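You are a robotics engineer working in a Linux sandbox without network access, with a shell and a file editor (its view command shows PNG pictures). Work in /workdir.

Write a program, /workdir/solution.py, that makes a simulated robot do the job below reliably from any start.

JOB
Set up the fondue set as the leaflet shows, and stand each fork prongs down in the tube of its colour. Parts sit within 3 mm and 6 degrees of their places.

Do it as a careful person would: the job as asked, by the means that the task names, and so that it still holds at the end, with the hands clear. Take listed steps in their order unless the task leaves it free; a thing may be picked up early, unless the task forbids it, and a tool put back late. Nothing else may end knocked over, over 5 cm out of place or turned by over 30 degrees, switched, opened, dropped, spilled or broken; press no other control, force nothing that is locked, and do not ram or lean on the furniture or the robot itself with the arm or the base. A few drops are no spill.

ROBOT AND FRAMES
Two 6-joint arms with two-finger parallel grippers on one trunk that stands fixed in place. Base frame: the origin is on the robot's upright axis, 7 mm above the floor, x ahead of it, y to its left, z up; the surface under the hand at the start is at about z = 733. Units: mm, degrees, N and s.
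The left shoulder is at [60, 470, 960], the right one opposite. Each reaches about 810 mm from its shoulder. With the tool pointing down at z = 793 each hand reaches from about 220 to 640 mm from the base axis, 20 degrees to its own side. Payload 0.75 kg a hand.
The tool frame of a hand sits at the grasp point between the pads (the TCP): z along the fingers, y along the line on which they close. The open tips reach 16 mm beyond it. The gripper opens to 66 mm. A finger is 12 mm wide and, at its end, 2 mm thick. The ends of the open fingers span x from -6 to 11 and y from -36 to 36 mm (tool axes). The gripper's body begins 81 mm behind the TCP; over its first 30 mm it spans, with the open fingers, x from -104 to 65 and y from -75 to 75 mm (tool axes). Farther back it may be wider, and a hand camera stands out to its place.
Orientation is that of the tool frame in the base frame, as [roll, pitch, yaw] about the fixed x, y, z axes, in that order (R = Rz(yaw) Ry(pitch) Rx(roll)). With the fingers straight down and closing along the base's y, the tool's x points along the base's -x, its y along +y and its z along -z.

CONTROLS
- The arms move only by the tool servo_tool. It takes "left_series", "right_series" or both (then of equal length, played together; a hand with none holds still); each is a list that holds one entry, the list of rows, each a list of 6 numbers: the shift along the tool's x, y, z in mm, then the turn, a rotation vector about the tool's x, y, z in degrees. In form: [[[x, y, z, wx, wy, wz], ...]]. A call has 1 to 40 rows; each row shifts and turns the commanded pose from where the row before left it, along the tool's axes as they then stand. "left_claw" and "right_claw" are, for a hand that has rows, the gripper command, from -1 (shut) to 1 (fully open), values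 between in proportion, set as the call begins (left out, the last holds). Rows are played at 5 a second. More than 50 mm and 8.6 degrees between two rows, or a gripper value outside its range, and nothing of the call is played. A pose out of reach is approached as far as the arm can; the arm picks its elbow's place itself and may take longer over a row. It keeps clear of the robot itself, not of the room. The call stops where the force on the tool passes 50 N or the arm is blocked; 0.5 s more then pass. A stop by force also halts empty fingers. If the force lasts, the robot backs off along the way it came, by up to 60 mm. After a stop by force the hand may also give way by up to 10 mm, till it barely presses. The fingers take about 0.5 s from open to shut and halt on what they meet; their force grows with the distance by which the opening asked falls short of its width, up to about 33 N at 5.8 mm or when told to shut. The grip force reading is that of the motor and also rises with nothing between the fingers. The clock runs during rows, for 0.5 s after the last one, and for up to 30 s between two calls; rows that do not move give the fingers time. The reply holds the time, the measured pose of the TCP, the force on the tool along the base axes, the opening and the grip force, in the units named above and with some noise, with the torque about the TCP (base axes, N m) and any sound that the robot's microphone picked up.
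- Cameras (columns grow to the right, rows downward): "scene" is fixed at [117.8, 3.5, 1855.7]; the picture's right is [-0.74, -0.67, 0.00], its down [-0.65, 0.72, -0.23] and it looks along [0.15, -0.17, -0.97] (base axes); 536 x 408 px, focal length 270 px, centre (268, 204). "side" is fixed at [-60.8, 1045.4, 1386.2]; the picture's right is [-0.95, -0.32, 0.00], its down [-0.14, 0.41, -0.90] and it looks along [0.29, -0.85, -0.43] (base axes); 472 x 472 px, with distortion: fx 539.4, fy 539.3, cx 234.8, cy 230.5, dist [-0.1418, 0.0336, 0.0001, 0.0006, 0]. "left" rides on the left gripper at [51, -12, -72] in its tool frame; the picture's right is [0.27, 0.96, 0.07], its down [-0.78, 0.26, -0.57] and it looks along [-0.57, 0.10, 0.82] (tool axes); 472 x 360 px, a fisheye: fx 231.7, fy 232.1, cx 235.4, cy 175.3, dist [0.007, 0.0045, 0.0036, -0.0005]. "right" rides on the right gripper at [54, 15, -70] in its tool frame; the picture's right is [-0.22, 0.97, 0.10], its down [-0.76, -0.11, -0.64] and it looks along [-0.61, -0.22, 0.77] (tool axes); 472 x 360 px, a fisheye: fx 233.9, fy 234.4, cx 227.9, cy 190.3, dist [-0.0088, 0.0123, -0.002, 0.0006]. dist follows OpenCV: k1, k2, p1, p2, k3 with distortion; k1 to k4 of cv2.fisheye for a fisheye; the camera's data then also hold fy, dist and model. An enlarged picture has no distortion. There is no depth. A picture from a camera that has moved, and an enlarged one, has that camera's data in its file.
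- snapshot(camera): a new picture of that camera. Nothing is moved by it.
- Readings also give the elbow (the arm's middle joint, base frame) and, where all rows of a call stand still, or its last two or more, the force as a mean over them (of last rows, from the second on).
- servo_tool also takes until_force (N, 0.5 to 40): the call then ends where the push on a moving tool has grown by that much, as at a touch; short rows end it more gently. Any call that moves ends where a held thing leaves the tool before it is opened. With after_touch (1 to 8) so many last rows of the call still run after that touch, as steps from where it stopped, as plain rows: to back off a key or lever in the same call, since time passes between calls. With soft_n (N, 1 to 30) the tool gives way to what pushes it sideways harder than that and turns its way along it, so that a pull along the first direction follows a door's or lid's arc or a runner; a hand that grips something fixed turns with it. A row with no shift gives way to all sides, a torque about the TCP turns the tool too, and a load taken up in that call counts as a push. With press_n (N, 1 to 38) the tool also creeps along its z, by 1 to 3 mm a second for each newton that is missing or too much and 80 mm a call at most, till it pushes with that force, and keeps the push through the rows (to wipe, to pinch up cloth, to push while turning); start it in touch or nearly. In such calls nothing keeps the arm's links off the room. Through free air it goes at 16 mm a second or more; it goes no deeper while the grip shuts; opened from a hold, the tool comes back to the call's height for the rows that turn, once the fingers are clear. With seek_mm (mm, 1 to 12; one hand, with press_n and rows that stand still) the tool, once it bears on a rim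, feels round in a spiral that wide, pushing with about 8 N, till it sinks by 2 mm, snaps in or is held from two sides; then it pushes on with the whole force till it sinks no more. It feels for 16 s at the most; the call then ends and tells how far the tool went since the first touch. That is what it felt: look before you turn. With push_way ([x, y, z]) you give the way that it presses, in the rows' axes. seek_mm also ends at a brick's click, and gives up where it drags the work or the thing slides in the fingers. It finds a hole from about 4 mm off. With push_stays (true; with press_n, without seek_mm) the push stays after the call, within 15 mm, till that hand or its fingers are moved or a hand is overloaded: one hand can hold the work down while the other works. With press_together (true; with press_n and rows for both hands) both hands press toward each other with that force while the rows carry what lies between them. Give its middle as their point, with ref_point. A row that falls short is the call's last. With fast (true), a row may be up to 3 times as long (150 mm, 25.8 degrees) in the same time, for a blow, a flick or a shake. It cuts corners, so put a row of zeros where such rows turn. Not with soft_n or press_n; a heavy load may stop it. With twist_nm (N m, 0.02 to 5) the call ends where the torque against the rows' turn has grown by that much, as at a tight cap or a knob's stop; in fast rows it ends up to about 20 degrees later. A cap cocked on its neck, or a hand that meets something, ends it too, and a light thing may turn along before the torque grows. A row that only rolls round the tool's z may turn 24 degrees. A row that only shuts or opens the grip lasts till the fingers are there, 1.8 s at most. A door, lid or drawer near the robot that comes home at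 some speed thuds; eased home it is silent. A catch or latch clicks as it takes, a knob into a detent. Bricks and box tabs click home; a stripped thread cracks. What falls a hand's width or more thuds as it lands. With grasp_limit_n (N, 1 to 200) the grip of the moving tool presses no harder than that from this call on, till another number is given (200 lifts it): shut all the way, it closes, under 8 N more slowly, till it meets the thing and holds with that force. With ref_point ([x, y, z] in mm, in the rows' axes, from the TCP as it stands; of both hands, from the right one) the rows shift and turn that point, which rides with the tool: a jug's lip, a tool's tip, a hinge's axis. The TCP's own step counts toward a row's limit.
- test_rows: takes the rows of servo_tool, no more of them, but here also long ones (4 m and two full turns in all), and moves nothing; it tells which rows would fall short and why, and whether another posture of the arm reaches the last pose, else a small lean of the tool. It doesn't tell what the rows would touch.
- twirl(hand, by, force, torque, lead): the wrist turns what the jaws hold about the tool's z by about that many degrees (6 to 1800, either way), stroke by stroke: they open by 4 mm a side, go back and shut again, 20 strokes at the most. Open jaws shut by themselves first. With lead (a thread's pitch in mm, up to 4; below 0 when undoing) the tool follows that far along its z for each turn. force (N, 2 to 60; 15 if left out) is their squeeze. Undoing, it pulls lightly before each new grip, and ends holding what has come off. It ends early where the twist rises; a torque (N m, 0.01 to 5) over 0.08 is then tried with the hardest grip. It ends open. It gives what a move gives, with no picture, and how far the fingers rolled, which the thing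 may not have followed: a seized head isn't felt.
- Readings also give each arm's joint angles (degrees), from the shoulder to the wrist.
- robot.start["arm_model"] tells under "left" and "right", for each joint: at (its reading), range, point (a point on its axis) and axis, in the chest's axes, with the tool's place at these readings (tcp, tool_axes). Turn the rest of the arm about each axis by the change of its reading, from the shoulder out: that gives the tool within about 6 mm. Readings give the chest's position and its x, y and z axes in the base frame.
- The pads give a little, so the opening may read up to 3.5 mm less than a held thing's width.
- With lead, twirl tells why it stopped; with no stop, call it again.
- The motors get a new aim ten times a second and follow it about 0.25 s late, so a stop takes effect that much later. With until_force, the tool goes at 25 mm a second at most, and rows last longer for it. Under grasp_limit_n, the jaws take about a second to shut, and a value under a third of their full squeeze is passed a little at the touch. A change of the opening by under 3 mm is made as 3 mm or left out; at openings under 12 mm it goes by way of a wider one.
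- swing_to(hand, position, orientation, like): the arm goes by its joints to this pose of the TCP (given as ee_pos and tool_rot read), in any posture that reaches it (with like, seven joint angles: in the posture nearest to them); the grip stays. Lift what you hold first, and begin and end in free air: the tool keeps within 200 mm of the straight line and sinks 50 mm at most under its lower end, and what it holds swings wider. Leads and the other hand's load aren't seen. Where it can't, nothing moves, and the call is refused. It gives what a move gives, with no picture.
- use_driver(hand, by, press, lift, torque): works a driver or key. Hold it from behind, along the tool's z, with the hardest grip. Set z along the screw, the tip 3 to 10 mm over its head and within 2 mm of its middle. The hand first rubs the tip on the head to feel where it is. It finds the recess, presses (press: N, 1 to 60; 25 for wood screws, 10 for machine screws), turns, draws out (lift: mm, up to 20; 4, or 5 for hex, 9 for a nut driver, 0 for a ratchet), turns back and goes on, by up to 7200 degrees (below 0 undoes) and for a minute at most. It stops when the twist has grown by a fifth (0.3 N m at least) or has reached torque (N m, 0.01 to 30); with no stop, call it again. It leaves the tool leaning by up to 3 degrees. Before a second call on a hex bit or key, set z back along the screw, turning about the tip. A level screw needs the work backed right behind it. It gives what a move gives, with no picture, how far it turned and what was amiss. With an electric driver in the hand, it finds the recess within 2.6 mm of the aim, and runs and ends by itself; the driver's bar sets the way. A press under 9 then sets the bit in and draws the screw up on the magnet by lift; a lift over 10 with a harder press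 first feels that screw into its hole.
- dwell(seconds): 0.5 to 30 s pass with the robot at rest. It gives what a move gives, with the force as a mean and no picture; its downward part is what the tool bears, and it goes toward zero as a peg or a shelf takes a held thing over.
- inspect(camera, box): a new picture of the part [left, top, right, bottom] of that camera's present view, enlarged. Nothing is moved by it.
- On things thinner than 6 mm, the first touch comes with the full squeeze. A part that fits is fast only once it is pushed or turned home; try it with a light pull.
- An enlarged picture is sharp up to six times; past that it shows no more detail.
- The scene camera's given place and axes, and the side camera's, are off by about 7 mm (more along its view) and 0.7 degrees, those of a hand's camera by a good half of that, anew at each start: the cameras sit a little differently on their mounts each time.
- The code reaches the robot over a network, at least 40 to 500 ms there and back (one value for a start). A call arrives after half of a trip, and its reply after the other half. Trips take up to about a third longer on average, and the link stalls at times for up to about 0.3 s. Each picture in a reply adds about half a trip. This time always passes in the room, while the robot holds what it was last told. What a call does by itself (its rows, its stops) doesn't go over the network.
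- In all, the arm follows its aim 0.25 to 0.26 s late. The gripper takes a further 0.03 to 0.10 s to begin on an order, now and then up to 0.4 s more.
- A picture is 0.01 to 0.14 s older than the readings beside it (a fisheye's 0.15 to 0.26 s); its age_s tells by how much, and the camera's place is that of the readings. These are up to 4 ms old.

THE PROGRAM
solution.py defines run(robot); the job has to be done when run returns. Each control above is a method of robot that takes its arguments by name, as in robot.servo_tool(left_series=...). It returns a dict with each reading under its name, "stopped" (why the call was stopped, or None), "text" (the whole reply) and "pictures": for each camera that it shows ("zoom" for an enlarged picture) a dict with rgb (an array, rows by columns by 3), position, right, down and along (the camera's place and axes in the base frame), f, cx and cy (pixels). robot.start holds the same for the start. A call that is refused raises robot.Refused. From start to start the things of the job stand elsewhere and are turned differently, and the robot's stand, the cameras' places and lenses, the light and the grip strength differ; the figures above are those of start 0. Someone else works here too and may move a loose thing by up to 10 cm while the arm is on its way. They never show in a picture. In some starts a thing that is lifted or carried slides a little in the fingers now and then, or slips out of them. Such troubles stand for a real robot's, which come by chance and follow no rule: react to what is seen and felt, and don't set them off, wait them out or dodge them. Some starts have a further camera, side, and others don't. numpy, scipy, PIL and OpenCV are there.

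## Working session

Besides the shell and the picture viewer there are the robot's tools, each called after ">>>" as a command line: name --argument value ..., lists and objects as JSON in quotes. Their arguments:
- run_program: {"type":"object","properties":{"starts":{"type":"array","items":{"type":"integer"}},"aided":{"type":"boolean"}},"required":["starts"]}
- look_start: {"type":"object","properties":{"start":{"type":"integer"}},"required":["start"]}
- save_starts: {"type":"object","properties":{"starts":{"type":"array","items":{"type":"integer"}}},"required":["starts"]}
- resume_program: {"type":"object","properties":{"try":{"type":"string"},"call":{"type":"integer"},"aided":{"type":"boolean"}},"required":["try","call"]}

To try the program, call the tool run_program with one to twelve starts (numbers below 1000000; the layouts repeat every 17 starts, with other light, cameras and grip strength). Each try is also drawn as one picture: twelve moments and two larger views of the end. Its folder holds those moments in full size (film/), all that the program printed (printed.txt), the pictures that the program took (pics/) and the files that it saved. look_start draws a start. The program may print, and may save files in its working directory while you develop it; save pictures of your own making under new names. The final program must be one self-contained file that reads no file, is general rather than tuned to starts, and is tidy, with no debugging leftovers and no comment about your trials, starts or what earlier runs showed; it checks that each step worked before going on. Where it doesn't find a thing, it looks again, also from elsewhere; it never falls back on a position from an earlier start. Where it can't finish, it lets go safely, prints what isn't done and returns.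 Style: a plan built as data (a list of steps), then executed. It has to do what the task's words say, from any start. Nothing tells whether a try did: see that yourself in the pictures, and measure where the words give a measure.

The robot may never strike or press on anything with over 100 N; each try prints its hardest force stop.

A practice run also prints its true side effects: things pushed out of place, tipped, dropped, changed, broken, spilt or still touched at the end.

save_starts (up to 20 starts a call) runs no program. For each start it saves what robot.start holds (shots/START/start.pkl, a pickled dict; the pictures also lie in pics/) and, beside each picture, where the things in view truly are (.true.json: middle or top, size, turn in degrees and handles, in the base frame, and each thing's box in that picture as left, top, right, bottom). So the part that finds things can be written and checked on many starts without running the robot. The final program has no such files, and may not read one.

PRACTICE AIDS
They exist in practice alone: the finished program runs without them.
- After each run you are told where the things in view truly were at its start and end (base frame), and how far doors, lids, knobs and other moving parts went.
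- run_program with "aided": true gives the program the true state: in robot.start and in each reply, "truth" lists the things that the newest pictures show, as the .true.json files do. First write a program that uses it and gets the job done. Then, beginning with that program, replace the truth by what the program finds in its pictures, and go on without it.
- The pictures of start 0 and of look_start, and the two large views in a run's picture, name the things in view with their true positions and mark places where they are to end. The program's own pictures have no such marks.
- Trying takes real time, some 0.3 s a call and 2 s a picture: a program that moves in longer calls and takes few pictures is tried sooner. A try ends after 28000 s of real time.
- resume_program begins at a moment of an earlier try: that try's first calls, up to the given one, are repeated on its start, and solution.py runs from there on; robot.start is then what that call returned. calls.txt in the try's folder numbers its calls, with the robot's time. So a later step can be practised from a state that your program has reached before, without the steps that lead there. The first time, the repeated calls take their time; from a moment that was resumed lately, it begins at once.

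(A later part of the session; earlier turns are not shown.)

View /tmp/m.png

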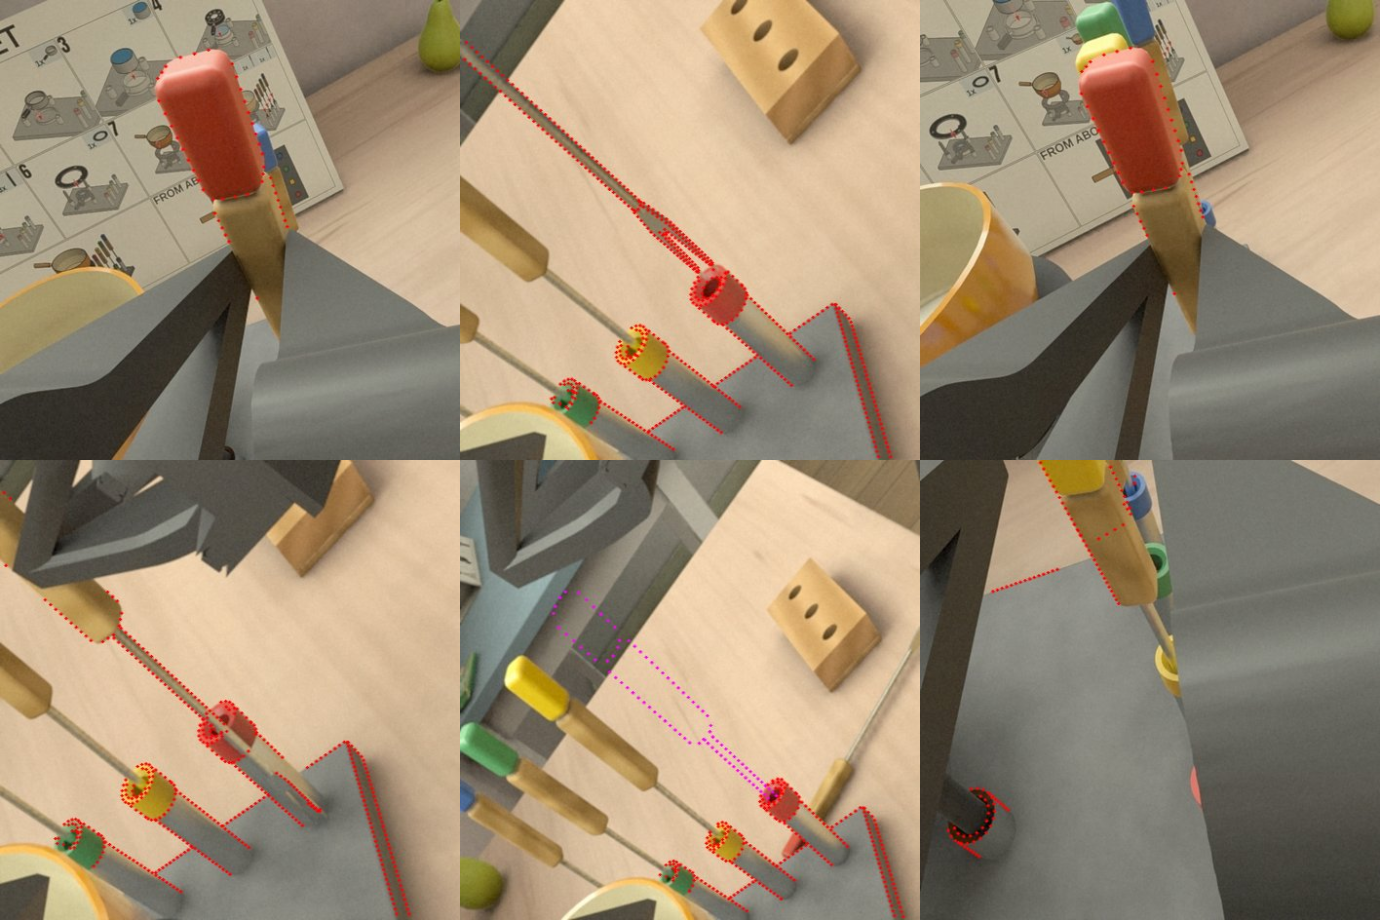

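```bash
cd /workdir && ls && wc -l src/*.py && cat src/j_work.py
```

```text
__pycache__
build.sh
calib1.py
calib2.py
calib3.py
calib4.py
calib5.py
calib6.py
calib7.py
cov.sh
dev.py
dev_tail.py
devtools.py
exp1.py
exp2.py
exp_head.py
fin.sh
fing.py
fing2.py
fric.py
grip0.py
leaf.py
lg.sh
m.png
montage.py
offers.py
ortho0.py
picks.py
pics
runs
shapes_dev.py
shots
show.sh
solution.py
src
src_bak11
src_bak4
src_bak5
src_bak7
src_bak8
src_bak9
start0
sub.py
t2.py
t_a.py
t_col.py
t_df.py
t_div.py
t_dr.py
t_edges.py
t_el.py
t_fe.py
t_fr.py
t_g.py
t_head.py
t_ho.py
t_hov.py
t_j.py
t_j2.py
t_lay.py
t_lift.py
t_map.py
t_mem.py
t_mount.py
t_mv.py
t_plan.py
t_pot.py
t_q.py
t_q2.py
t_ring.py
t_rp.py
t_rq.py
t_rr.py
t_rs.py
t_sat.py
t_see.py
t_st.py
t_stop.py
t_sv.py
t_top.py
t_tq.py
t_v.py
t_vis.py
t_why.py
tab.py
truth.py
v
x_8.py
x_ctl.py
x_drag.py
x_flat.py
x_force.py
x_keep.py
x_modes.py
x_mount.py
x_pot.py
x_probe.py
x_ring.py
x_ring2.py
x_str.py
x_sync.py
x_tip.py
x_views.py
   123 src/a_geo.py
   184 src/b_shape.py
   159 src/c_parts.py
   249 src/d_view.py
   102 src/e_belief.py
    97 src/f_top.py
   379 src/g_arm.py
   247 src/h_world.py
   355 src/i_plan.py
   499 src/j_work.py
    76 src/k_main.py
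  2470 total


# ---------------------------------------------------------------------------
# Skills: calibrating, finding, picking, placing and recovering
# ---------------------------------------------------------------------------

# Where a part is offered in turn until it goes in: along and across the hand, in units of the step's play.
OFFERS = ((0, 0), (0, 0), (1, 0), (-1, 0), (0, 1), (0, -1), (2, 0), (-2, 0), (0, 2), (0, -2), (3, 0), (-3, 0))
# The parts of the table at which a hand's camera looks for a thing that doesn't show from above.
LOOKOUTS = ((420, -200), (420, 150), (400, -480), (400, 400), (620, -300), (620, 100))


@dataclass(eq=False)
class Step:
    """One part and its place on the slab."""
    text: str
    parts: list             # any loose one of these serves
    place: np.ndarray
    depth: float            # how far the part sinks into, or over, what takes it
    stage: int = 0          # the steps of one stage may come in any order
    guides: tuple = ()      # the steps whose parts take this one
    after: tuple = ()       # other steps that have to be done first
    play: float = 1.0       # by how many millimetres an offer is moved after one that failed
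    allowed: tuple = (3.0, 6.0)     # how far off, and how far turned, it may seem; more if its place holds it captive
    part: Thing = None      # the part that is in the place
    riders: tuple = ()      # the steps whose parts are resting on it
    tries: int = 0
    done: bool = False

    def error(self):
        """How far the part is from its place, as a share of what is allowed."""
        off, kind = inverse(self.place) @ self.part.local, self.part.kind
        yaw = wrap(yaw_of(off), kind.period) if kind.period and not kind.slender else 0.0
        aside = max(norm(apply(off - HERE, share * kind.shape.middle * [1, 1, 0])[:2]) for share in (0, 1))
        distance = math.hypot(aside, max(off[2, 3], 0.3 * -off[2, 3]))
        return max(distance / self.allowed[0], math.hypot(tilt_of(off), yaw) / self.allowed[1])

    def passes(self):
        """Whether the part is well within its limits; with each try, less is asked."""
        return self.error() < min(0.6 + 0.1 * self.tries, 1.0)


class Worker:
    def __init__(self, robot):
        self.robot, self.world = robot, World(robot)
        self.planner = Planner(self.world)
        self.shunned = []       # the grasps that were tried since a step last went well
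        self.slides_left = 4

    # Getting about

    @staticmethod
    def parking(arm):
        return flat(230, 680 * arm.sign, 1080, 50 * arm.sign) @ turn(1, 180)

    def go(self, arm, tool):
        if not arm.friction.plausible:
            arm.regain()
        path, arm.ceiling = self.planner.route(arm, tool), -np.inf
        arm.follow(path)

    def travel(self, arm, tool):
        """Takes a hand to a pose; the other one gets out of the way unless it holds something."""
        other = self.world.other_arm(arm)
        if not other.held:
            self.park(other)
        self.go(arm, tool)
        arm.ceiling = tool[2, 3]

    def park(self, *arms):
        """Parks these hands, the highest first."""
        for arm in sorted(arms, key=lambda arm: -arm.hand.pose[2, 3]):
            if not arm.parked:
                self.go(arm, self.parking(arm))
                arm.parked = True

    def swing_away(self, arm):
        """Parks a hand that is high above the table, from any posture."""
        arm.swing(self.parking(arm))
        arm.parked = True

    def go_to_see(self, arm, points, distances, seen_from=(), apart=None, along=np.zeros(3)):
        views = self.planner.viewpoints(arm, points, distances, seen_from, apart, along)
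        if len(views):
            self.travel(arm, views[0])
        return len(views) > 0

    # Finding things

    def prepare(self):
        """Finds the things and calibrates the arms; returns the tube of each colour."""
        world = self.world
        for arm in world.arms:
            self.swing_away(arm)
        world.survey()
        self.locate([world.slab])
        for arm in world.arms:
            self.calibrate(arm)
        shot = self.look_over()
        self.locate([world.slab])
        self.planner.mark_ground()
        return world.tube_colours(shot)

    def calibrate(self, arm):
        """Learns how the camera sits from the fingers, and the errors of the joints from views of the slab."""
        world, seen_from, misses = self.world, [], 0
        while len(seen_from) < 3 + misses:
            points = apply(world.slab.pose, SLAB.points)
            if not self.go_to_see(arm, points[::20], (170, 230, 300), seen_from, world.slab):
                break
            if not seen_from:
                self.find_mount(arm)
                arm.grip(WIDEST)
            seen_from.append(arm.joints)
            shot = world.shots(arm, points, 1)[0]
            fit = world.measure(shot, world.slab, news=False)
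            if fit.score > SEEN + max(0.06 - 0.03 * misses, 0):
                world.absorb(shot, world.slab, fit)
            elif (misses := misses + 1) > 3 or not world.still_there(world.slab):
                raise Trouble("the slab isn't where it was")

    def find_mount(self, arm):
        """Fits the fingers at three openings, and takes the fit that agrees best with the other two."""
        world, found = self.world, []
        for opening in (30, 42, 54):
            arm.grip(opening, 5)
            ends = [(x, y * (opening / 2 + 6), z) for x, z in ((-8, 0), (10, FINGER_TIP + 12)) for y in (-1, 1)]
            shot = world.shots(arm, apply(arm.hand.pose, ends), 1)[0]
            sighting = Sighting(shot.image, seen_fingers(arm.opening))
            found.append((shot, sighting.fit(shot.back @ arm.hand.pose, world.belief.doubt(arm.hand, arm.camera), 16)))
        shot, fit = min(found, key=lambda entry: sum(gap(entry[1].at, other.at)[0] for _, other in found))
        if not fit.good:
            raise Trouble(f"the {arm.side} camera doesn't show the fingers")
        world.absorb(shot, arm.hand, fit)

    def locate(self, parts):
        """One of these that is loose and whose place is known; if there is none, the hands' cameras search."""
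        world, parts = self.world, [part for part in parts if not part.seated]
        for x, y in LOOKOUTS:
            if any(part.located for part in parts):
                break
            arm = next(arm for arm in world.arms if arm.sign * y > 0)
            area = apply(world.table.pose, [(x + dx, y + dy, 0) for dx in (-60, 60) for dy in (-60, 60)])
            if self.go_to_see(arm, area, (260, 330)):
                world.search(world.top_shot_by(arm), parts)
        found = [part for part in parts if part.located]
        if not found:
            raise Trouble(f"the {parts[0].name} is nowhere to be seen")
        return found[0]

    @staticmethod
    def near(thing, point, reach=110):
        points = apply(thing.pose, thing.kind.points)
        return points[np.linalg.norm(points - point, axis=1) < reach]

    # Picking

    def look_at_loose(self, arm, thing, tool):
        """Measures a thing that is about to be gripped; if it doesn't show, it may lie higher, lower or askew."""
        world = self.world
        holders = [(world.block, world.nudge(world.block))] if thing.parent is world.block else []
        askew = loose((3, 3, 8, 6, 6, 0), upright_at(thing.pose, thing.shape.middle))
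        for jolt in (world.nudge(thing), world.nudge(thing) + askew):
            if world.look(arm, self.near(thing, tool[:3, 3]), holders + [(thing, jolt)])[thing].good:
                return
        thing.missed.append(thing.middle)
        raise Trouble(f"the {thing.name} isn't where it was")

    def seize(self, thing, move):
        """Brings the fingers round a thing and shuts them."""
        arm, grasp = move.arm, move.grasp

        def tool():
            return thing.pose @ move.spin @ grasp.at

        arm.claw = grasp.opening
        self.travel(arm, shift(z=HOVER) @ tool())
        self.look_at_loose(arm, thing, tool())
        arm.hover(tool(), TIPS, 13, 1.5)
        self.look_at_loose(arm, thing, tool())
        arm.hover(tool(), TIPS, 4, 1.2)
        if arm.sink(tool(), TIPS) > 3.2:
            raise Trouble(f"the fingers don't get down to the {thing.name}")
        arm.grip(0)
        if arm.empty or not -4.5 < arm.opening - grasp.width < 3:
            arm.grip(grasp.opening)
            thing.missed.append(thing.middle)
            raise Trouble(f"the fingers didn't close on the {thing.name}")

    def draw_in_slab(self):
        """Slides the slab nearer if it has been pushed out of the arms' reach."""
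        world, slab = self.world, self.locate([self.world.slab])
        while self.slides_left and (move := self.planner.slab_move()):
            self.slides_left -= 1
            self.seize(slab, move)
            arm, start = move.arm, move.arm.hand.pose
            with contextlib.suppress(Trouble):
                arm.straight(move.spot @ inverse(slab.pose) @ start, 3)
                arm.relax()
            arm.grip(move.grasp.opening)
            slab.put(world.table, shift(*arm.offset(start, TIPS)[:2]) @ slab.local, loose((5, 5, 0.2, 0.1, 0.1, 6)))
            self.recover()
            self.look_over()
            self.locate([slab])

    def pick(self, thing, move):
        arm = move.arm
        self.seize(thing, move)
        self.take(arm, thing, move)
        *corners, top = self.planner.hoist(arm)
        arm.straight(top, 0.3 * arm.pace, corners)
        self.look_in_hand(arm)

    def drag(self, thing, move):
        """Raises one side of a thing that lies flat, and drags it to where that side is propped up."""
        arm = move.arm
        self.seize(thing, move)
        self.take(arm, thing, move)
        arm.load(thing.kind.mass / 2)
        *corners, end = np.array([thing.pose, *move.track]) @ self.planner.raised(thing.kind, move.grasp)
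        arm.straight(end, 7, corners)
        with contextlib.suppress(Trouble):
            arm.sink(move.spot @ move.grasp.at, TIPS, 2)
        self.leave(arm, move.spot)

    def take(self, arm, thing, move):
        """From now on the thing rides in the hand. The pads have centred it, and may have turned a thin wall."""
        local, spin = inverse(arm.hand.pose) @ thing.pose @ move.spin, adjoint(inverse(move.spin))
        doubt = spin @ self.world.belief.doubt(thing, arm.hand) @ spin.T
        doubt += loose((0.4, 0.6, 0.4, 1, 0.5, 1 if move.grasp.width > 6 else 3.5), move.grasp.at @ shift(z=10))
        local[1, 3] -= (local @ move.grasp.at)[1, 3]
        arm.held, arm.source = thing, (thing.parent, thing.pose)
        thing.put(arm.hand, local, doubt)
        thing.seated, thing.missed = False, []
        arm.load(thing.kind.mass)

    @staticmethod
    def slide(arm):
        """The covariance of a slide in the fingers. A fork's swing can be told only if its prongs are in view."""
        thing = arm.held
        swing = 0.7 if thing.kind.slender and not arm.faces(thing.local[None, :3, 3])[0] else 5
        return loose((3, 0.4, 3, 0.6 * swing, swing, 1.5), inverse(thing.local) @ shift(z=10))

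    def look_in_hand(self, arm):
        thing, slide = arm.held, self.slide(arm)
        sinking = loose((0, 0, 12, 0, 0, 0), upright_at(thing.pose, thing.shape.middle))
        for reach, jolt in ((110, slide), (155, 6 * slide), (155, 3 * slide + sinking)):
            if self.world.look(arm, self.near(thing, arm.hand.pose[:3, 3], reach), [(thing, jolt)])[thing].good:
                return
        raise Trouble(f"the {thing.name} doesn't sit in the hand as it should")

    # Placing

    def set_down(self, arm, places, costs=0.0):
        """Sets the held thing down at the best of these places on the table."""
        thing, place = arm.held, self.planner.place_for(arm, places, 35, costs)
        self.travel(arm, shift(z=35) @ place @ inverse(thing.local))
        fit = self.world.look(arm, self.near(thing, arm.hand.pose[:3, 3], 190), [(thing, self.slide(arm))])[thing]
        tool = self.planner.place_for(arm, place[None], 35) @ inverse(thing.local)
        if fit.good:
            arm.hover(tool, TIPS, 8, 3)
        if arm.sink(tool, TIPS, -1) > 15 and fit.good:
            raise Trouble(f"the {thing.name} doesn't get down to the table")
        self.leave(arm, place)

    def leave(self, arm, place):
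        """Lets go of a thing that has been set down, and measures how it has settled."""
        thing = arm.held
        self.let_go(arm, place, self.world.table)
        self.world.look(arm, self.near(thing, arm.hand.pose[:3, 3], 190), [(thing, self.world.nudge(thing))])

    def target_of(self, step):
        """The step's place, shifted toward the parts that take it."""
        shifts = [(guide.part.local - guide.place)[:2, 3] for guide in step.guides]
        return self.world.slab.pose @ shift(*np.mean([(0, 0), *shifts], 0)) @ step.place

    def look_at_place(self, arm, step, height):
        """Measures the held part, and then its foot against what takes it, with every camera that is near."""
        world, thing, slide = self.world, arm.held, self.slide(arm)
        takers, found = [world.slab] + [guide.part for guide in step.guides], set()
        if thing.kind.slender:
            self.look_in_hand(arm)
        reach, around, slide = (50, 30, 0.3 * slide) if thing.kind.slender else (190, 80, slide)
        lookers = [looker for looker in (world.other_arm(arm), arm) if not looker.parked]
        for looker in lookers:
            points = np.vstack([self.near(thing, thing.pose[:3, 3] + max(step.depth - height, 0) * UP, reach),
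                                self.near(world.slab, apply(self.target_of(step), step.depth * UP), around)])
            things = [(taker, None if taker in found else world.nudge(taker, 2, 1)) for taker in takers]
            fits = world.look(looker, points, things + [(thing, slide)])
            found |= {seen for seen, fit in fits.items() if fit.good}
        if found.isdisjoint(takers) and not fits[world.slab].hidden:
            raise Trouble("the slab isn't where it was")
        if thing not in found:
            self.look_in_hand(arm)

    def post_spotter(self, arm, place):
        """Brings the other hand to where its camera will see the foot of the held part at this place."""
        world, spotter, outline = self.world, self.world.other_arm(arm), arm.held.kind.points
        points = apply(place, outline[outline[:, 2] < 65])
        with contextlib.suppress(NoWay):
            if self.go_to_see(spotter, points[some(len(points), 40)], (200, 260, 320), apart=arm.held,
                              along=arm.hand.pose[:3, 1]):
                world.look(spotter, self.near(world.slab, place[:3, 3], 200), [(world.slab, None)], 1)

    @staticmethod
    def entered(thing, target, depth):
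        """Whether a part is down in what takes it, and neither caught on its rim nor beside it."""
        rises = apply(thing.pose - target, thing.kind.sole)[:, 2]
        return rises.max() < np.clip(0.7 * depth, 4.5, 10) and norm(apply(thing.pose - target, depth * UP)[:2]) < 7

    def insert(self, arm, step):
        """Brings the held part down into its place and lets go."""
        thing, rise, target = arm.held, step.depth + 25, self.target_of(step)
        spin = inverse(target) @ self.planner.place_for(arm, target @ thing.kind.turns, rise)

        def aim(along=0, across=0):
            tool = self.target_of(step) @ spin @ inverse(thing.local)
            aside = step.play * (across * tool[:3, 1] + along * np.cross(tool[:3, 1], UP))
            return shift(*aside[:2]) @ tool, thing.local[:3, 3]

        self.travel(arm, shift(z=rise) @ aim()[0])
        self.post_spotter(arm, shift(z=step.depth + 5) @ target @ spin)
        self.look_at_place(arm, step, rise)
        for offer in OFFERS:
            self.planner.place_for(arm, (self.target_of(step) @ spin)[None], rise)
            arm.hover(*aim(), step.depth + 7, 1.5)
            self.look_at_place(arm, step, step.depth + 7)
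            arm.hover(*aim(*offer), step.depth + 2.5, 0.7)
            height = arm.sink(*aim(*offer), min(0.15 * step.depth, 3))
            if height < 15:
                self.look_at_place(arm, step, height)
                if self.entered(thing, self.target_of(step) @ spin, step.depth):
                    break
        else:
            raise Trouble(f"the {thing.name} doesn't go into its place")
        self.centre(arm, step, aim)
        self.let_go(arm, self.target_of(step) @ spin, self.world.slab)

    def centre(self, arm, step, aim):
        """Eases the held part, which is down in its place, to the middle of it. A heavy one is slid there."""
        kind, lifts = arm.held.kind, (2, 3.5, 4.5)
        if kind.mass > 0.15:
            lifts = (0.8,) * 5
            arm.load(0.4 * kind.mass)
        for lift, tolerance in zip(lifts, min(step.allowed[0] / 3, 3) * np.linspace(1.0, 1.6, len(lifts))):
            arm.hover(*aim(), lift, 0.7 * tolerance, 5, free=False)
            arm.sink(*aim(), 0.4)
            if kind.level:
                self.look_at_place(arm, step, 0)
            if norm(arm.offset(*aim())[:2]) < tolerance:
                break

    def let_go(self, arm, target, onto):
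        """Opens the fingers and lifts the hand clear."""
        thing = arm.held
        arm.load(0.0)
        turned = turn(2, yaw_of(thing.pose @ inverse(target))) @ target
        place = pose([*thing.pose[:2, 3], target[2, 3]], turned[:3, :3])
        arm.held, doubt = None, 0.3 + 0.12 * tilt_of(place) * thing.kind.thin
        thing.put(onto, inverse(onto.pose) @ place, loose((0, 0, doubt, doubt, doubt, 0), upright_at(place, (0, 0, 0))))
        thing.loosen(self.world.nudge(thing, 1, 1.5))
        arm.grip(min(arm.opening + RELEASE, WIDEST))
        top = apply(place, thing.kind.points)[:, 2].max()
        arm.straight(shift(z=max(HOVER, top + 20 - apply(arm.hand.pose, TIPS)[2])) @ arm.hand.pose, 10)

    def look_at_seated(self, arm, thing, place):
        """Measures a part that was put in its place, from other sides if it doesn't show."""
        world, seen_from = self.world, []
        if thing.kind.slender:
            thing.loosen(loose((1, 1, 0.5, 3, 3, 10), shift(z=25)))
        settling = loose((3, 3, 3, 3, 3, 3 if thing.kind.period else 0))
        while True:
            points = self.near(thing, thing.middle)
            fits = [world.look(looker, points, [(world.slab, None), (thing, settling)])[thing]
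                    for looker in (world.other_arm(arm), arm) if not looker.parked]
            if any(fit.good for fit in fits):
                self.bed(thing, place)
                return
            seen_from.append(arm.joints)
            if len(seen_from) > 2 or not self.go_to_see(arm, points[::5], (110, 160), seen_from, thing):
                thing.lose()
                raise Trouble(f"the {thing.name} didn't stay in its place")

    def bed(self, thing, place):
        """A part that seems to be about as low as its place, or lower, rests on what takes it."""
        if thing.local[2, 3] - place[2, 3] < 1.2:
            at = shift(z=place[2, 3] - thing.local[2, 3]) @ thing.local
            self.world.belief.absorb(thing, self.world.slab, at, np.diag([0, 0, 10, 0, 0, 0]))

    def recheck(self, step):
        """Whether a part that seemed to be out of its place passes when it is seen from near by."""
        thing = step.part
        arm = min(self.world.arms, key=lambda arm: gap(arm.shoulder, thing.pose)[0])
        thing.loosen(self.world.nudge(thing, 1, 1.5))
        if self.go_to_see(arm, self.near(thing, thing.middle)[::5], (110, 160), apart=thing):
            self.look_at_seated(arm, thing, step.place)
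        return step.passes()

    def straighten(self, step):
        """Turns a part in its place, together with the parts that rest on it."""
        world, move = self.world, self.planner.slide_for(step.part, self.target_of(step))
        if not move:
            raise Trouble(f"there is no way to grip the {step.part.name}")
        arm = move.arm
        self.seize(step.part, move)
        arm.hover(self.target_of(step) @ move.grasp.at, TIPS, 0, 0.6, 4, free=False)
        arm.relax()
        arm.grip(move.grasp.opening)
        change, parts = step.place @ inverse(step.part.local), [each.part for each in (step, *step.riders)]
        for part in parts:
            part.put(world.slab, change @ part.local, world.nudge(part, 1, 2))
        self.back_off(arm)
        shown = [(world.slab, None)] + [(part, world.nudge(part, 2, 4)) for part in parts if part.kind.has_handle]
        world.look(arm, self.near(step.part, step.part.middle), shown)

    def install(self, step):
        """Carries out one step, by way of the table if no single grasp serves."""
        self.draw_in_slab()
        if step.part and self.recheck(step):
            return
        if step.riders:
            self.straighten(step)
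            return
        thing = step.part or self.locate(step.parts)
        for _ in range(4):
            self.park(*self.world.arms)
            move = self.planner.move_for(thing, self.target_of(step), step.depth + 25, self.shunned)
            self.shunned.append(move.grasp)
            if move.spot is None:
                self.pick(thing, move)
                self.insert(move.arm, step)
                self.look_at_seated(move.arm, thing, step.place)
                thing.seated, step.part, self.shunned = True, thing, []
                return
            if move.track:
                self.drag(thing, move)
            else:
                self.pick(thing, move)
                self.set_down(move.arm, move.spot @ thing.kind.turns)
            self.shunned.pop()
        raise Trouble(f"the {thing.name} doesn't come within reach of its place")

    # Recovering

    def look_over(self):
        self.park(*self.world.arms)
        return self.world.survey()

    @staticmethod
    def back_off(arm):
        """Lifts a hand to the height from which it came down, and notes if it has lost its load."""
        if arm.held and arm.empty:
            arm.load(0.0)
            arm.held.lose()
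            arm.held = None
        if not arm.held and not arm.claw:
            arm.grip(arm.opening + RELEASE)
        rise, arm.ceiling = arm.ceiling - arm.hand.pose[2, 3], -np.inf
        if rise > 5:
            arm.straight(shift(z=rise) @ arm.hand.pose, 10)

    def put_back(self, arm):
        """Sets the held thing down where it was taken, or on free table near there."""
        thing, (support, source) = arm.held, arm.source
        places, costs = self.planner.free_places(thing)
        costs += np.linalg.norm(carried(places, thing.shape.middle[None])[:, 0] - apply(source, thing.shape.middle),
                                axis=1) / 150
        if support is self.world.table:
            places, costs = np.concatenate([places, [source]]), np.append(costs, 0)
        turns = thing.kind.turns
        self.set_down(arm, (places[:, None] @ turns).reshape(-1, 4, 4), np.repeat(costs, len(turns)))

    def recover(self):
        """After a trouble: both hands empty and parked."""
        arms = sorted((arm for arm in self.world.arms if not arm.parked), key=lambda arm: bool(arm.held))
        for arm in arms:
            self.back_off(arm)
        for arm in arms:
            if arm.held:
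                self.put_back(arm)
            self.park(arm)

    def retreat(self):
        """The last resort: a hand lowers what it holds until it bears on something, lets go, rises and swings away."""
        for arm in self.world.arms:
            start, table = arm.hand.pose, self.world.table.pose[2, 3]
            if arm.held:
                thing = arm.held
                with contextlib.suppress(Trouble):
                    arm.sink(shift(z=table - apply(thing.pose, thing.kind.points)[:, 2].min()) @ start, TIPS)
                arm.load(0.0)
                arm.held = None
                thing.put(self.world.table, inverse(self.world.table.pose) @ thing.pose, loose((5, 5, 5, 5, 5, 5)))
                arm.grip(arm.opening + RELEASE)
            if not arm.parked:
                with contextlib.suppress(Trouble):
                    for rise in np.arange(40, table + 320 - start[2, 3], 40):
                        arm.straight(shift(z=rise) @ start)
                self.swing_away(arm)
```

```bash
cd /workdir && cat src/k_main.py src/h_world.py
```

```text
# ---------------------------------------------------------------------------
# The plan, and carrying it out
# ---------------------------------------------------------------------------

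TRIES = 6


def make_plan(world, tubes):
    """The steps of the leaflet. Sockets and tubes are filled from the far side to the near one."""
    def farness(place):
        return -norm((world.slab.pose @ place)[:2, 3] - world.arms[0].shoulder[:2, 3])

    seat = SEAT @ FLOOR
    cup = Step("set the burner cup in its seat", [world.cup], seat @ turn(2, -15), 6, 1)
    tin = Step("put the fuel tin in the cup", [world.tin], seat @ shift(z=4), 18, 2, (cup,), allowed=(6, 6))
    cover = Step("put the cover on the burner", [world.cover], seat @ flat(0, 0, 22, 15), 10, 3, (cup, tin))
    legs = [Step("stand a leg in its socket", world.legs, socket @ FLOOR, 23, 4, allowed=(7, 12))
            for socket in sorted(SOCKETS, key=farness)]
    ring = Step("set the iron ring on the legs", [world.ring], seat @ shift(z=80), 9, 5, tuple(legs),
                (cup, cover), allowed=(3, 4))
    pot = Step("set the caquelon on the ring", [world.pot], seat @ shift(z=85), 7, 6, (ring,))
    forks = [Step(f"stand the {fork.name} in its tube", [fork], tubes[fork.colour] @ FLOOR, 70, 7,
                  play=3.0, allowed=(25, 20))
             for fork in sorted(world.forks, key=lambda fork: farness(tubes[fork.colour]))]
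    return [cup, tin, cover, *legs, ring, pot, *forks]


def attempt(worker, action, *arguments):
    """The result of an action, or None after a trouble, from which the worker then recovers."""
    troubles = (Trouble, worker.robot.Refused, np.linalg.LinAlgError)
    try:
        return action(*arguments)
    except troubles as trouble:
        print(f"Trouble: {trouble}.")
    for remedy in (worker.recover, worker.recover, worker.recover, worker.retreat):
        with contextlib.suppress(*troubles):
            remedy()
            break
    return None


def judge(plan):
    """A step is done if its part is in its place. One that is only just within its limits
    is done anew while tries are left and it can still be moved."""
    for step in reversed(plan):
        if step.part and step.part.seated:
            step.riders = tuple(later for later in plan if later.part and step in later.guides)
            pinned = (any(later.part and step in later.after for later in plan)
                      or bool(step.riders) and not step.part.kind.has_handle)
            step.done = pinned or step.tries == TRIES or step.passes()
        else:
            step.part, step.riders, step.done = None, (), False


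def next_step(plan):
    ready = [step for step in plan
             if not step.done and step.tries < TRIES and all(other.done for other in step.guides + step.after)]
    return min(ready, key=lambda step: (step.stage, step.tries // 2), default=None)


def run(robot):
    worker = Worker(robot)
    tubes = next(filter(None, (attempt(worker, worker.prepare) for _ in range(TRIES))), None)
    if not tubes:
        print("Not done: everything, since the slab wasn't found.")
        return
    plan = make_plan(worker.world, tubes)
    while step := next_step(plan):
        step.tries += 1
        attempt(worker, worker.install, step)
        attempt(worker, worker.look_over)
        judge(plan)
    undone = [step.text for step in plan if not step.part or step.error() > 1]
    print("Not done: " + "; ".join(undone) + "." if undone else "The fondue set is set up.")


# ---------------------------------------------------------------------------
# The world: all things, and looking at them
# ---------------------------------------------------------------------------

@dataclass
class Shot:
    """A picture, the frame of its camera, and the arm that carries the camera."""
    image: Image
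    camera: Frame
    arm: Arm = None

    @property
    def back(self):
        """The base frame in the picture's axes."""
        return inverse(self.camera.pose @ self.image.turned)


def upright_at(place, point):
    """Level axes at a point of a thing that has this pose, in the thing's own frame."""
    return inverse(place) @ shift(*apply(place, point))


class World:
    def __init__(self, robot):
        self.robot, self.belief = robot, Belief()
        self.table = Frame(self.belief, None, shift(z=733), loose((0, 0, 8, 0.03, 0.03, 0)))
        self.overview = robot.start["pictures"]["scene"]
        self.overhead = Frame(self.belief, None, camera_pose(self.overview), loose((7, 7, 12, 0.7, 0.7, 0.7)))
        self.arms = [Arm(robot, self.belief, side) for side in ("right", "left")]
        self.things = [Thing(self.belief, kind) for kind in (SLAB, LEAFLET, POT, RING, REST, BLOCK, COVER, CUP, TIN)]
        (self.slab, self.leaflet, self.pot, self.ring, self.rest, self.block,
         self.cover, self.cup, self.tin) = self.things
        self.forks = [Thing(self.belief, FORK, colour) for colour in COLOURS]
        self.legs = [Thing(self.belief, LEG) for _ in SOCKETS]
        self.things += self.forks + self.legs

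    def others(self, thing=None):
        return [other for other in self.things if other.located and other is not thing]

    def other_arm(self, arm):
        return next(other for other in self.arms if other is not arm)

    def screens(self, shot, thing):
        """All that may hide a thing in a picture."""
        back = shot.back
        screens = [(other.shape, back @ other.pose, 0.8) for other in self.others(thing)]
        for arm in self.arms:
            if arm is shot.arm:
                screens.append((whole_fingers(round(arm.opening)), back @ arm.hand.pose, 0.5))
            elif not arm.parked:
                screens += [(shape, back @ place, 2.0) for shape, place in arm.body()]
        return screens

    def absorb(self, shot, thing, fit):
        self.belief.absorb(thing, shot.camera, shot.image.turned @ fit.at, fit.information, fit.pull)

    def measure(self, shot, thing, jolt=None, news=True, margin=0.04):
        """Fits a thing to a picture; a jolt is how it may have been shifted, which has to fit better by a margin.
        A good fit is taken in if it shows such a shift, or if the view is a new one."""
        screens, expected = self.screens(shot, thing), shot.back @ thing.pose
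        covariance = self.belief.doubt(thing, shot.camera)

        def best_fit(doubt):
            return max((Sighting(shot.image, shape, screens).fit(expected, doubt)
                        for shape in (thing.shape, *thing.kind.variants)), key=lambda fit: fit.score)

        fit = best_fit(covariance)
        if jolt is not None:
            shifted = best_fit(covariance + jolt)
            margin += 25 / max(shifted.length, 1) if thing is self.slab or thing.seated else 0
            lowest = apply(inverse(shot.back @ self.table.pose) @ shifted.at, thing.kind.points)[:, 2].min()
            if (shifted.good and shifted.score > fit.score + margin and lowest > -5
                    and shifted.length > max(0.6 * fit.length, 25)):
                thing.loosen(jolt)
                fit, news, covariance = shifted, True, covariance + jolt
        if fit.good and thing.kind.has_handle:
            # A round body fits however it is turned, so its handle is sought to both sides.
            sighting, twist = Sighting(shot.image, thing.shape, screens), loose((0, 0, 0, 0, 0, 8))
            turned = max((sighting.settle(fit.at @ turn(2, angle), expected, covariance + twist, 2.5)
                          for angle in (-12, -8, -4, 4, 8, 12)), key=lambda fit: fit.score)
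            if (turned.score - fit.score) * fit.length > 15 and turned.length > fit.length - 15:
                thing.loosen(twist)
                fit, news = turned, True
        if fit.good and news:
            self.absorb(shot, thing, fit)
        return fit

    def settle(self):
        """Lets the arms come to rest, since a picture is older than the readings beside it."""
        if not all(arm.settled for arm in self.arms):
            reply = self.robot.dwell(seconds=0.5)
            for arm in self.arms:
                arm.note(reply)
                arm.settled = True

    def shots(self, arm, points, most=2, widest=220):
        """Enlarged pictures from a hand's camera that cover the points."""
        self.settle()
        size, pixels = np.array(arm.lens["rgb"].shape[1::-1]), arm.fisheye(points)
        pixels = pixels[((pixels > 0) & (pixels < size)).all(1) & (np.linalg.norm(pixels - size / 2, axis=1) < 215)]
        groups = [pixels] if len(pixels) else []
        while 0 < len(groups) < most and np.ptp(groups[0], axis=0).max() > widest:
            along = groups[0][:, np.ptp(groups[0], axis=0).argmax()]
            first = along < (along.min() + along.max()) / 2
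            groups = sorted([groups[0][first], groups[0][~first], *groups[1:]], key=lambda g: -np.ptp(g, axis=0).max())
        found = []
        for group in groups:
            half = np.clip(np.ptp(group, axis=0).max() / 2 + 12, 50, widest / 2 + 20)
            middle = np.clip((group.min(0) + group.max(0)) / 2, half, size - half)
            found.append(self.enlarge(arm, [*(middle - half), *(middle + half)]))
        return found

    def zoom(self, arm, box):
        picture = self.robot.inspect(camera=arm.side, box=[float(side) for side in box])["pictures"]["zoom"]
        arm.note_tool(camera_pose(picture) @ inverse(arm.camera.nominal))
        return picture

    def enlarge(self, arm, box):
        return Shot(Image(self.zoom(arm, box)), arm.camera, arm)

    def look(self, arm, points, things, most=2):
        """Measures things (each with its jolt) round the points; returns the most telling fit of each."""
        shots = self.shots(arm, points, most)
        return {thing: max([self.measure(shot, thing, jolt) for shot in shots] or [Fit(HERE)],
                           key=lambda fit: (fit.good, fit.length)) for thing, jolt in things}

    def top_shot(self):
        """The table from the overhead camera."""
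        height = self.table.pose[2, 3]
        whole = self.robot.snapshot(camera="scene")["pictures"]["scene"]
        tiles = [self.robot.inspect(camera="scene", box=box)["pictures"]["zoom"] for box in tile_boxes(whole, height)]
        return Shot(join_tiles(whole, tiles, self.overhead.pose, height), self.overhead)

    def top_shot_by(self, arm):
        """The table as far as a hand's camera sees it."""
        self.settle()
        size = np.array(arm.lens["rgb"].shape[1::-1])
        corners = [size * (x, y) for x in (0.08, 0.44) for y in (0.03, 0.49)]
        tiles = [self.zoom(arm, [*corner, *(corner + 0.48 * size)]) for corner in corners]
        return Shot(join_tiles(tiles[0], tiles[1:], arm.camera.pose, self.table.pose[2, 3]), arm.camera, arm)

    def still_there(self, thing):
        fit = self.measure(self.top_shot(), thing, news=False)
        return fit.good or fit.hidden

    def survey(self):
        """Checks from above that the things are where they are believed to be, and searches for the others."""
        shot = self.top_shot()
        for thing in self.others():
            fit = self.measure(shot, thing, news=False)
            if thing.parent is self.table or thing.parent is self.slab and fit.length > 600:
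                fit = self.measure(shot, thing, self.nudge(thing), False, 0.2 if thing.seated else 0.06)
            gone = thing.parent is self.table and not (fit.good or fit.hidden)
            if gone or thing.misses_at(thing.pose) > 1:
                thing.parent = None
        self.search(shot, self.things)
        return shot

    def search(self, shot, things):
        lost = [thing for thing in things if thing.parent is None]
        search = TopSearch(shot.image) if lost else None
        for thing in lost:
            if thing.kind is LEG and self.block.located and not thing.missed:
                thing.put(self.block, BLOCK_HOLES[self.legs.index(thing)], loose((0.4, 0.4, 0.3, 1, 1, 0)))
            else:
                self.find(shot, search, thing)

    def nudge(self, thing, distance=5.0, angle=5.0):
        """The covariance of a push along the table."""
        lying = tilt_of(thing.pose) > 45
        return loose((distance, distance, 0, 0, 0, angle if thing.kind.period or lying else 0),
                     upright_at(thing.pose, thing.shape.middle * lying))

    def grey(self, shot):
        """The tone of the slab's top."""
        spots = [[x, y, 15] for x in range(30, 90, 10) for y in range(-80, 81, 10)]
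        tones = shot.image.colours(apply(shot.back @ self.slab.pose, spots)) if self.slab.located else []
        return np.median(tones, 0) if len(tones) else np.zeros(3)

    def weights(self, shot, search, thing):
        """How likely it is, from what else lies there and from the colour, that the anchor is over each cell."""
        cells = search.cells.reshape(-1, 3)
        weights = np.ones(len(cells))
        if thing is self.rest:
            weights *= np.linalg.norm(cells - self.ring.local[:3, 3], axis=1) < 30 if self.ring.located else 0
        else:
            eye = inverse(shot.back)[:3, 3]
            for other in self.others(thing):
                back = inverse(other.pose)
                covered = other.shape.hides(apply(back @ self.table.pose, cells), apply(back, eye), 0.0)
                weights[covered] *= 0.6 if other in (self.slab, self.rest) else 0.2
        if thing is self.leaflet and self.slab.located:
            weights *= cells[:, 0] > self.slab.local[0, 3] - 50
        if thing.colour:
            pixels = shot.image.pixels(apply(shot.back @ self.table.pose, search.cells + [0, 0, 12]))
            tones = cv2.remap(shot.image.smooth(1.5), pixels.astype(np.float32), None, cv2.INTER_LINEAR)
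            weights *= likeness(tones, self.grey(shot), thing.colour).ravel()
        return weights.reshape(search.cells.shape[:2])

    def find(self, shot, search, thing):
        """Searches the table for a thing and gives it its place."""
        kind, shape, table = thing.kind, thing.shape, shot.back @ self.table.pose
        if thing is self.block:
            shape = Shape(*shape.solids, *[Round(hole, 20, 80, 6) for leg, hole in zip(self.legs, BLOCK_HOLES)
                                           if leg.parent is thing or not (leg.parent or leg.missed)])
        sighting = Sighting(shot.image, shape, self.screens(shot, thing))
        weights = self.weights(shot, search, thing)
        pitch, fits = max(2.0, 170 / (kind.shape.radius + norm(kind.anchor - kind.shape.middle))), []
        for rest in kind.rests:
            period = kind.period if tilt_of(rest) < 45 else 360
            yaws = yaw_of(thing.local) + np.arange(-period / 2, period / 2 or 1, pitch)
            if kind is LEAFLET:
                yaws = np.arange(-135, -45, pitch)
            for place in search.candidates(table, shape, kind.anchor, rest, yaws, weights, 4):
                sigma = (25 if kind is LEAFLET else 2.5, 2.5, 8, 0.5, 0.5, pitch if period else 0)
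                about = HERE if kind is LEAFLET else upright_at(place, kind.anchor)
                fits.append((sighting.fit(table @ place, loose(sigma, about)), place, period))
        for fit, place, _ in fits:
            doubts = thing.misses_at(self.table.pose @ place) + (apply(place, shape.middle)[0] < NEAR_EDGE)
            fit.score *= 0.8 ** doubts * (fit.length > 1.5 * kind.shape.radius)
        fit, place, period = max(fits, key=lambda entry: entry[0].score, default=(Fit(HERE), HERE, 0))
        if fit.good:
            lifted, sigma = self.footing(thing, place)
            thing.put(self.table, lifted, loose((40, 40, *sigma, 20 if period else 0), upright_at(place, kind.anchor)))
            self.absorb(shot, thing, fit)

    def footing(self, thing, place):
        """The pose of a thing on what lies under it, and the doubt about its height and its tilt."""
        if thing is self.leaflet:
            return place, (3, 2, 2)
        if thing is self.ring and (not self.rest.located or gap(self.rest.local, place)[0] < 25):
            return shift(z=12) @ place, (0.3, 0.2, 0.2)
        points = apply(self.table.pose @ place, thing.kind.points)
        touched = [other for other in self.others(thing) if thing.kind.mass
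                   and other.shape.distance(apply(inverse(other.pose), points)).min() < -4]
        return (shift(z=10) @ place, (8, 8, 8)) if touched else (place, (0.2, 0.15, 0.15))

    def tube_colours(self, shot):
        """The tube that belongs to each colour."""
        rim = [polar(8.2, angle, 72)[:3, 3] for angle in range(0, 360, 20)]
        tones = [shot.image.colours(apply(shot.back @ self.slab.pose @ tube, rim)) for tube in TUBES]
        shades = np.array([chroma(np.median(t, 0) - self.grey(shot)) if len(t) else np.zeros(2) for t in tones])
        order = max(itertools.permutations(range(len(TUBES))),
                    key=lambda order: (shades[list(order)] * list(COLOURS.values())).sum())
        return {colour: TUBES[k] for colour, k in zip(COLOURS, order)}
```

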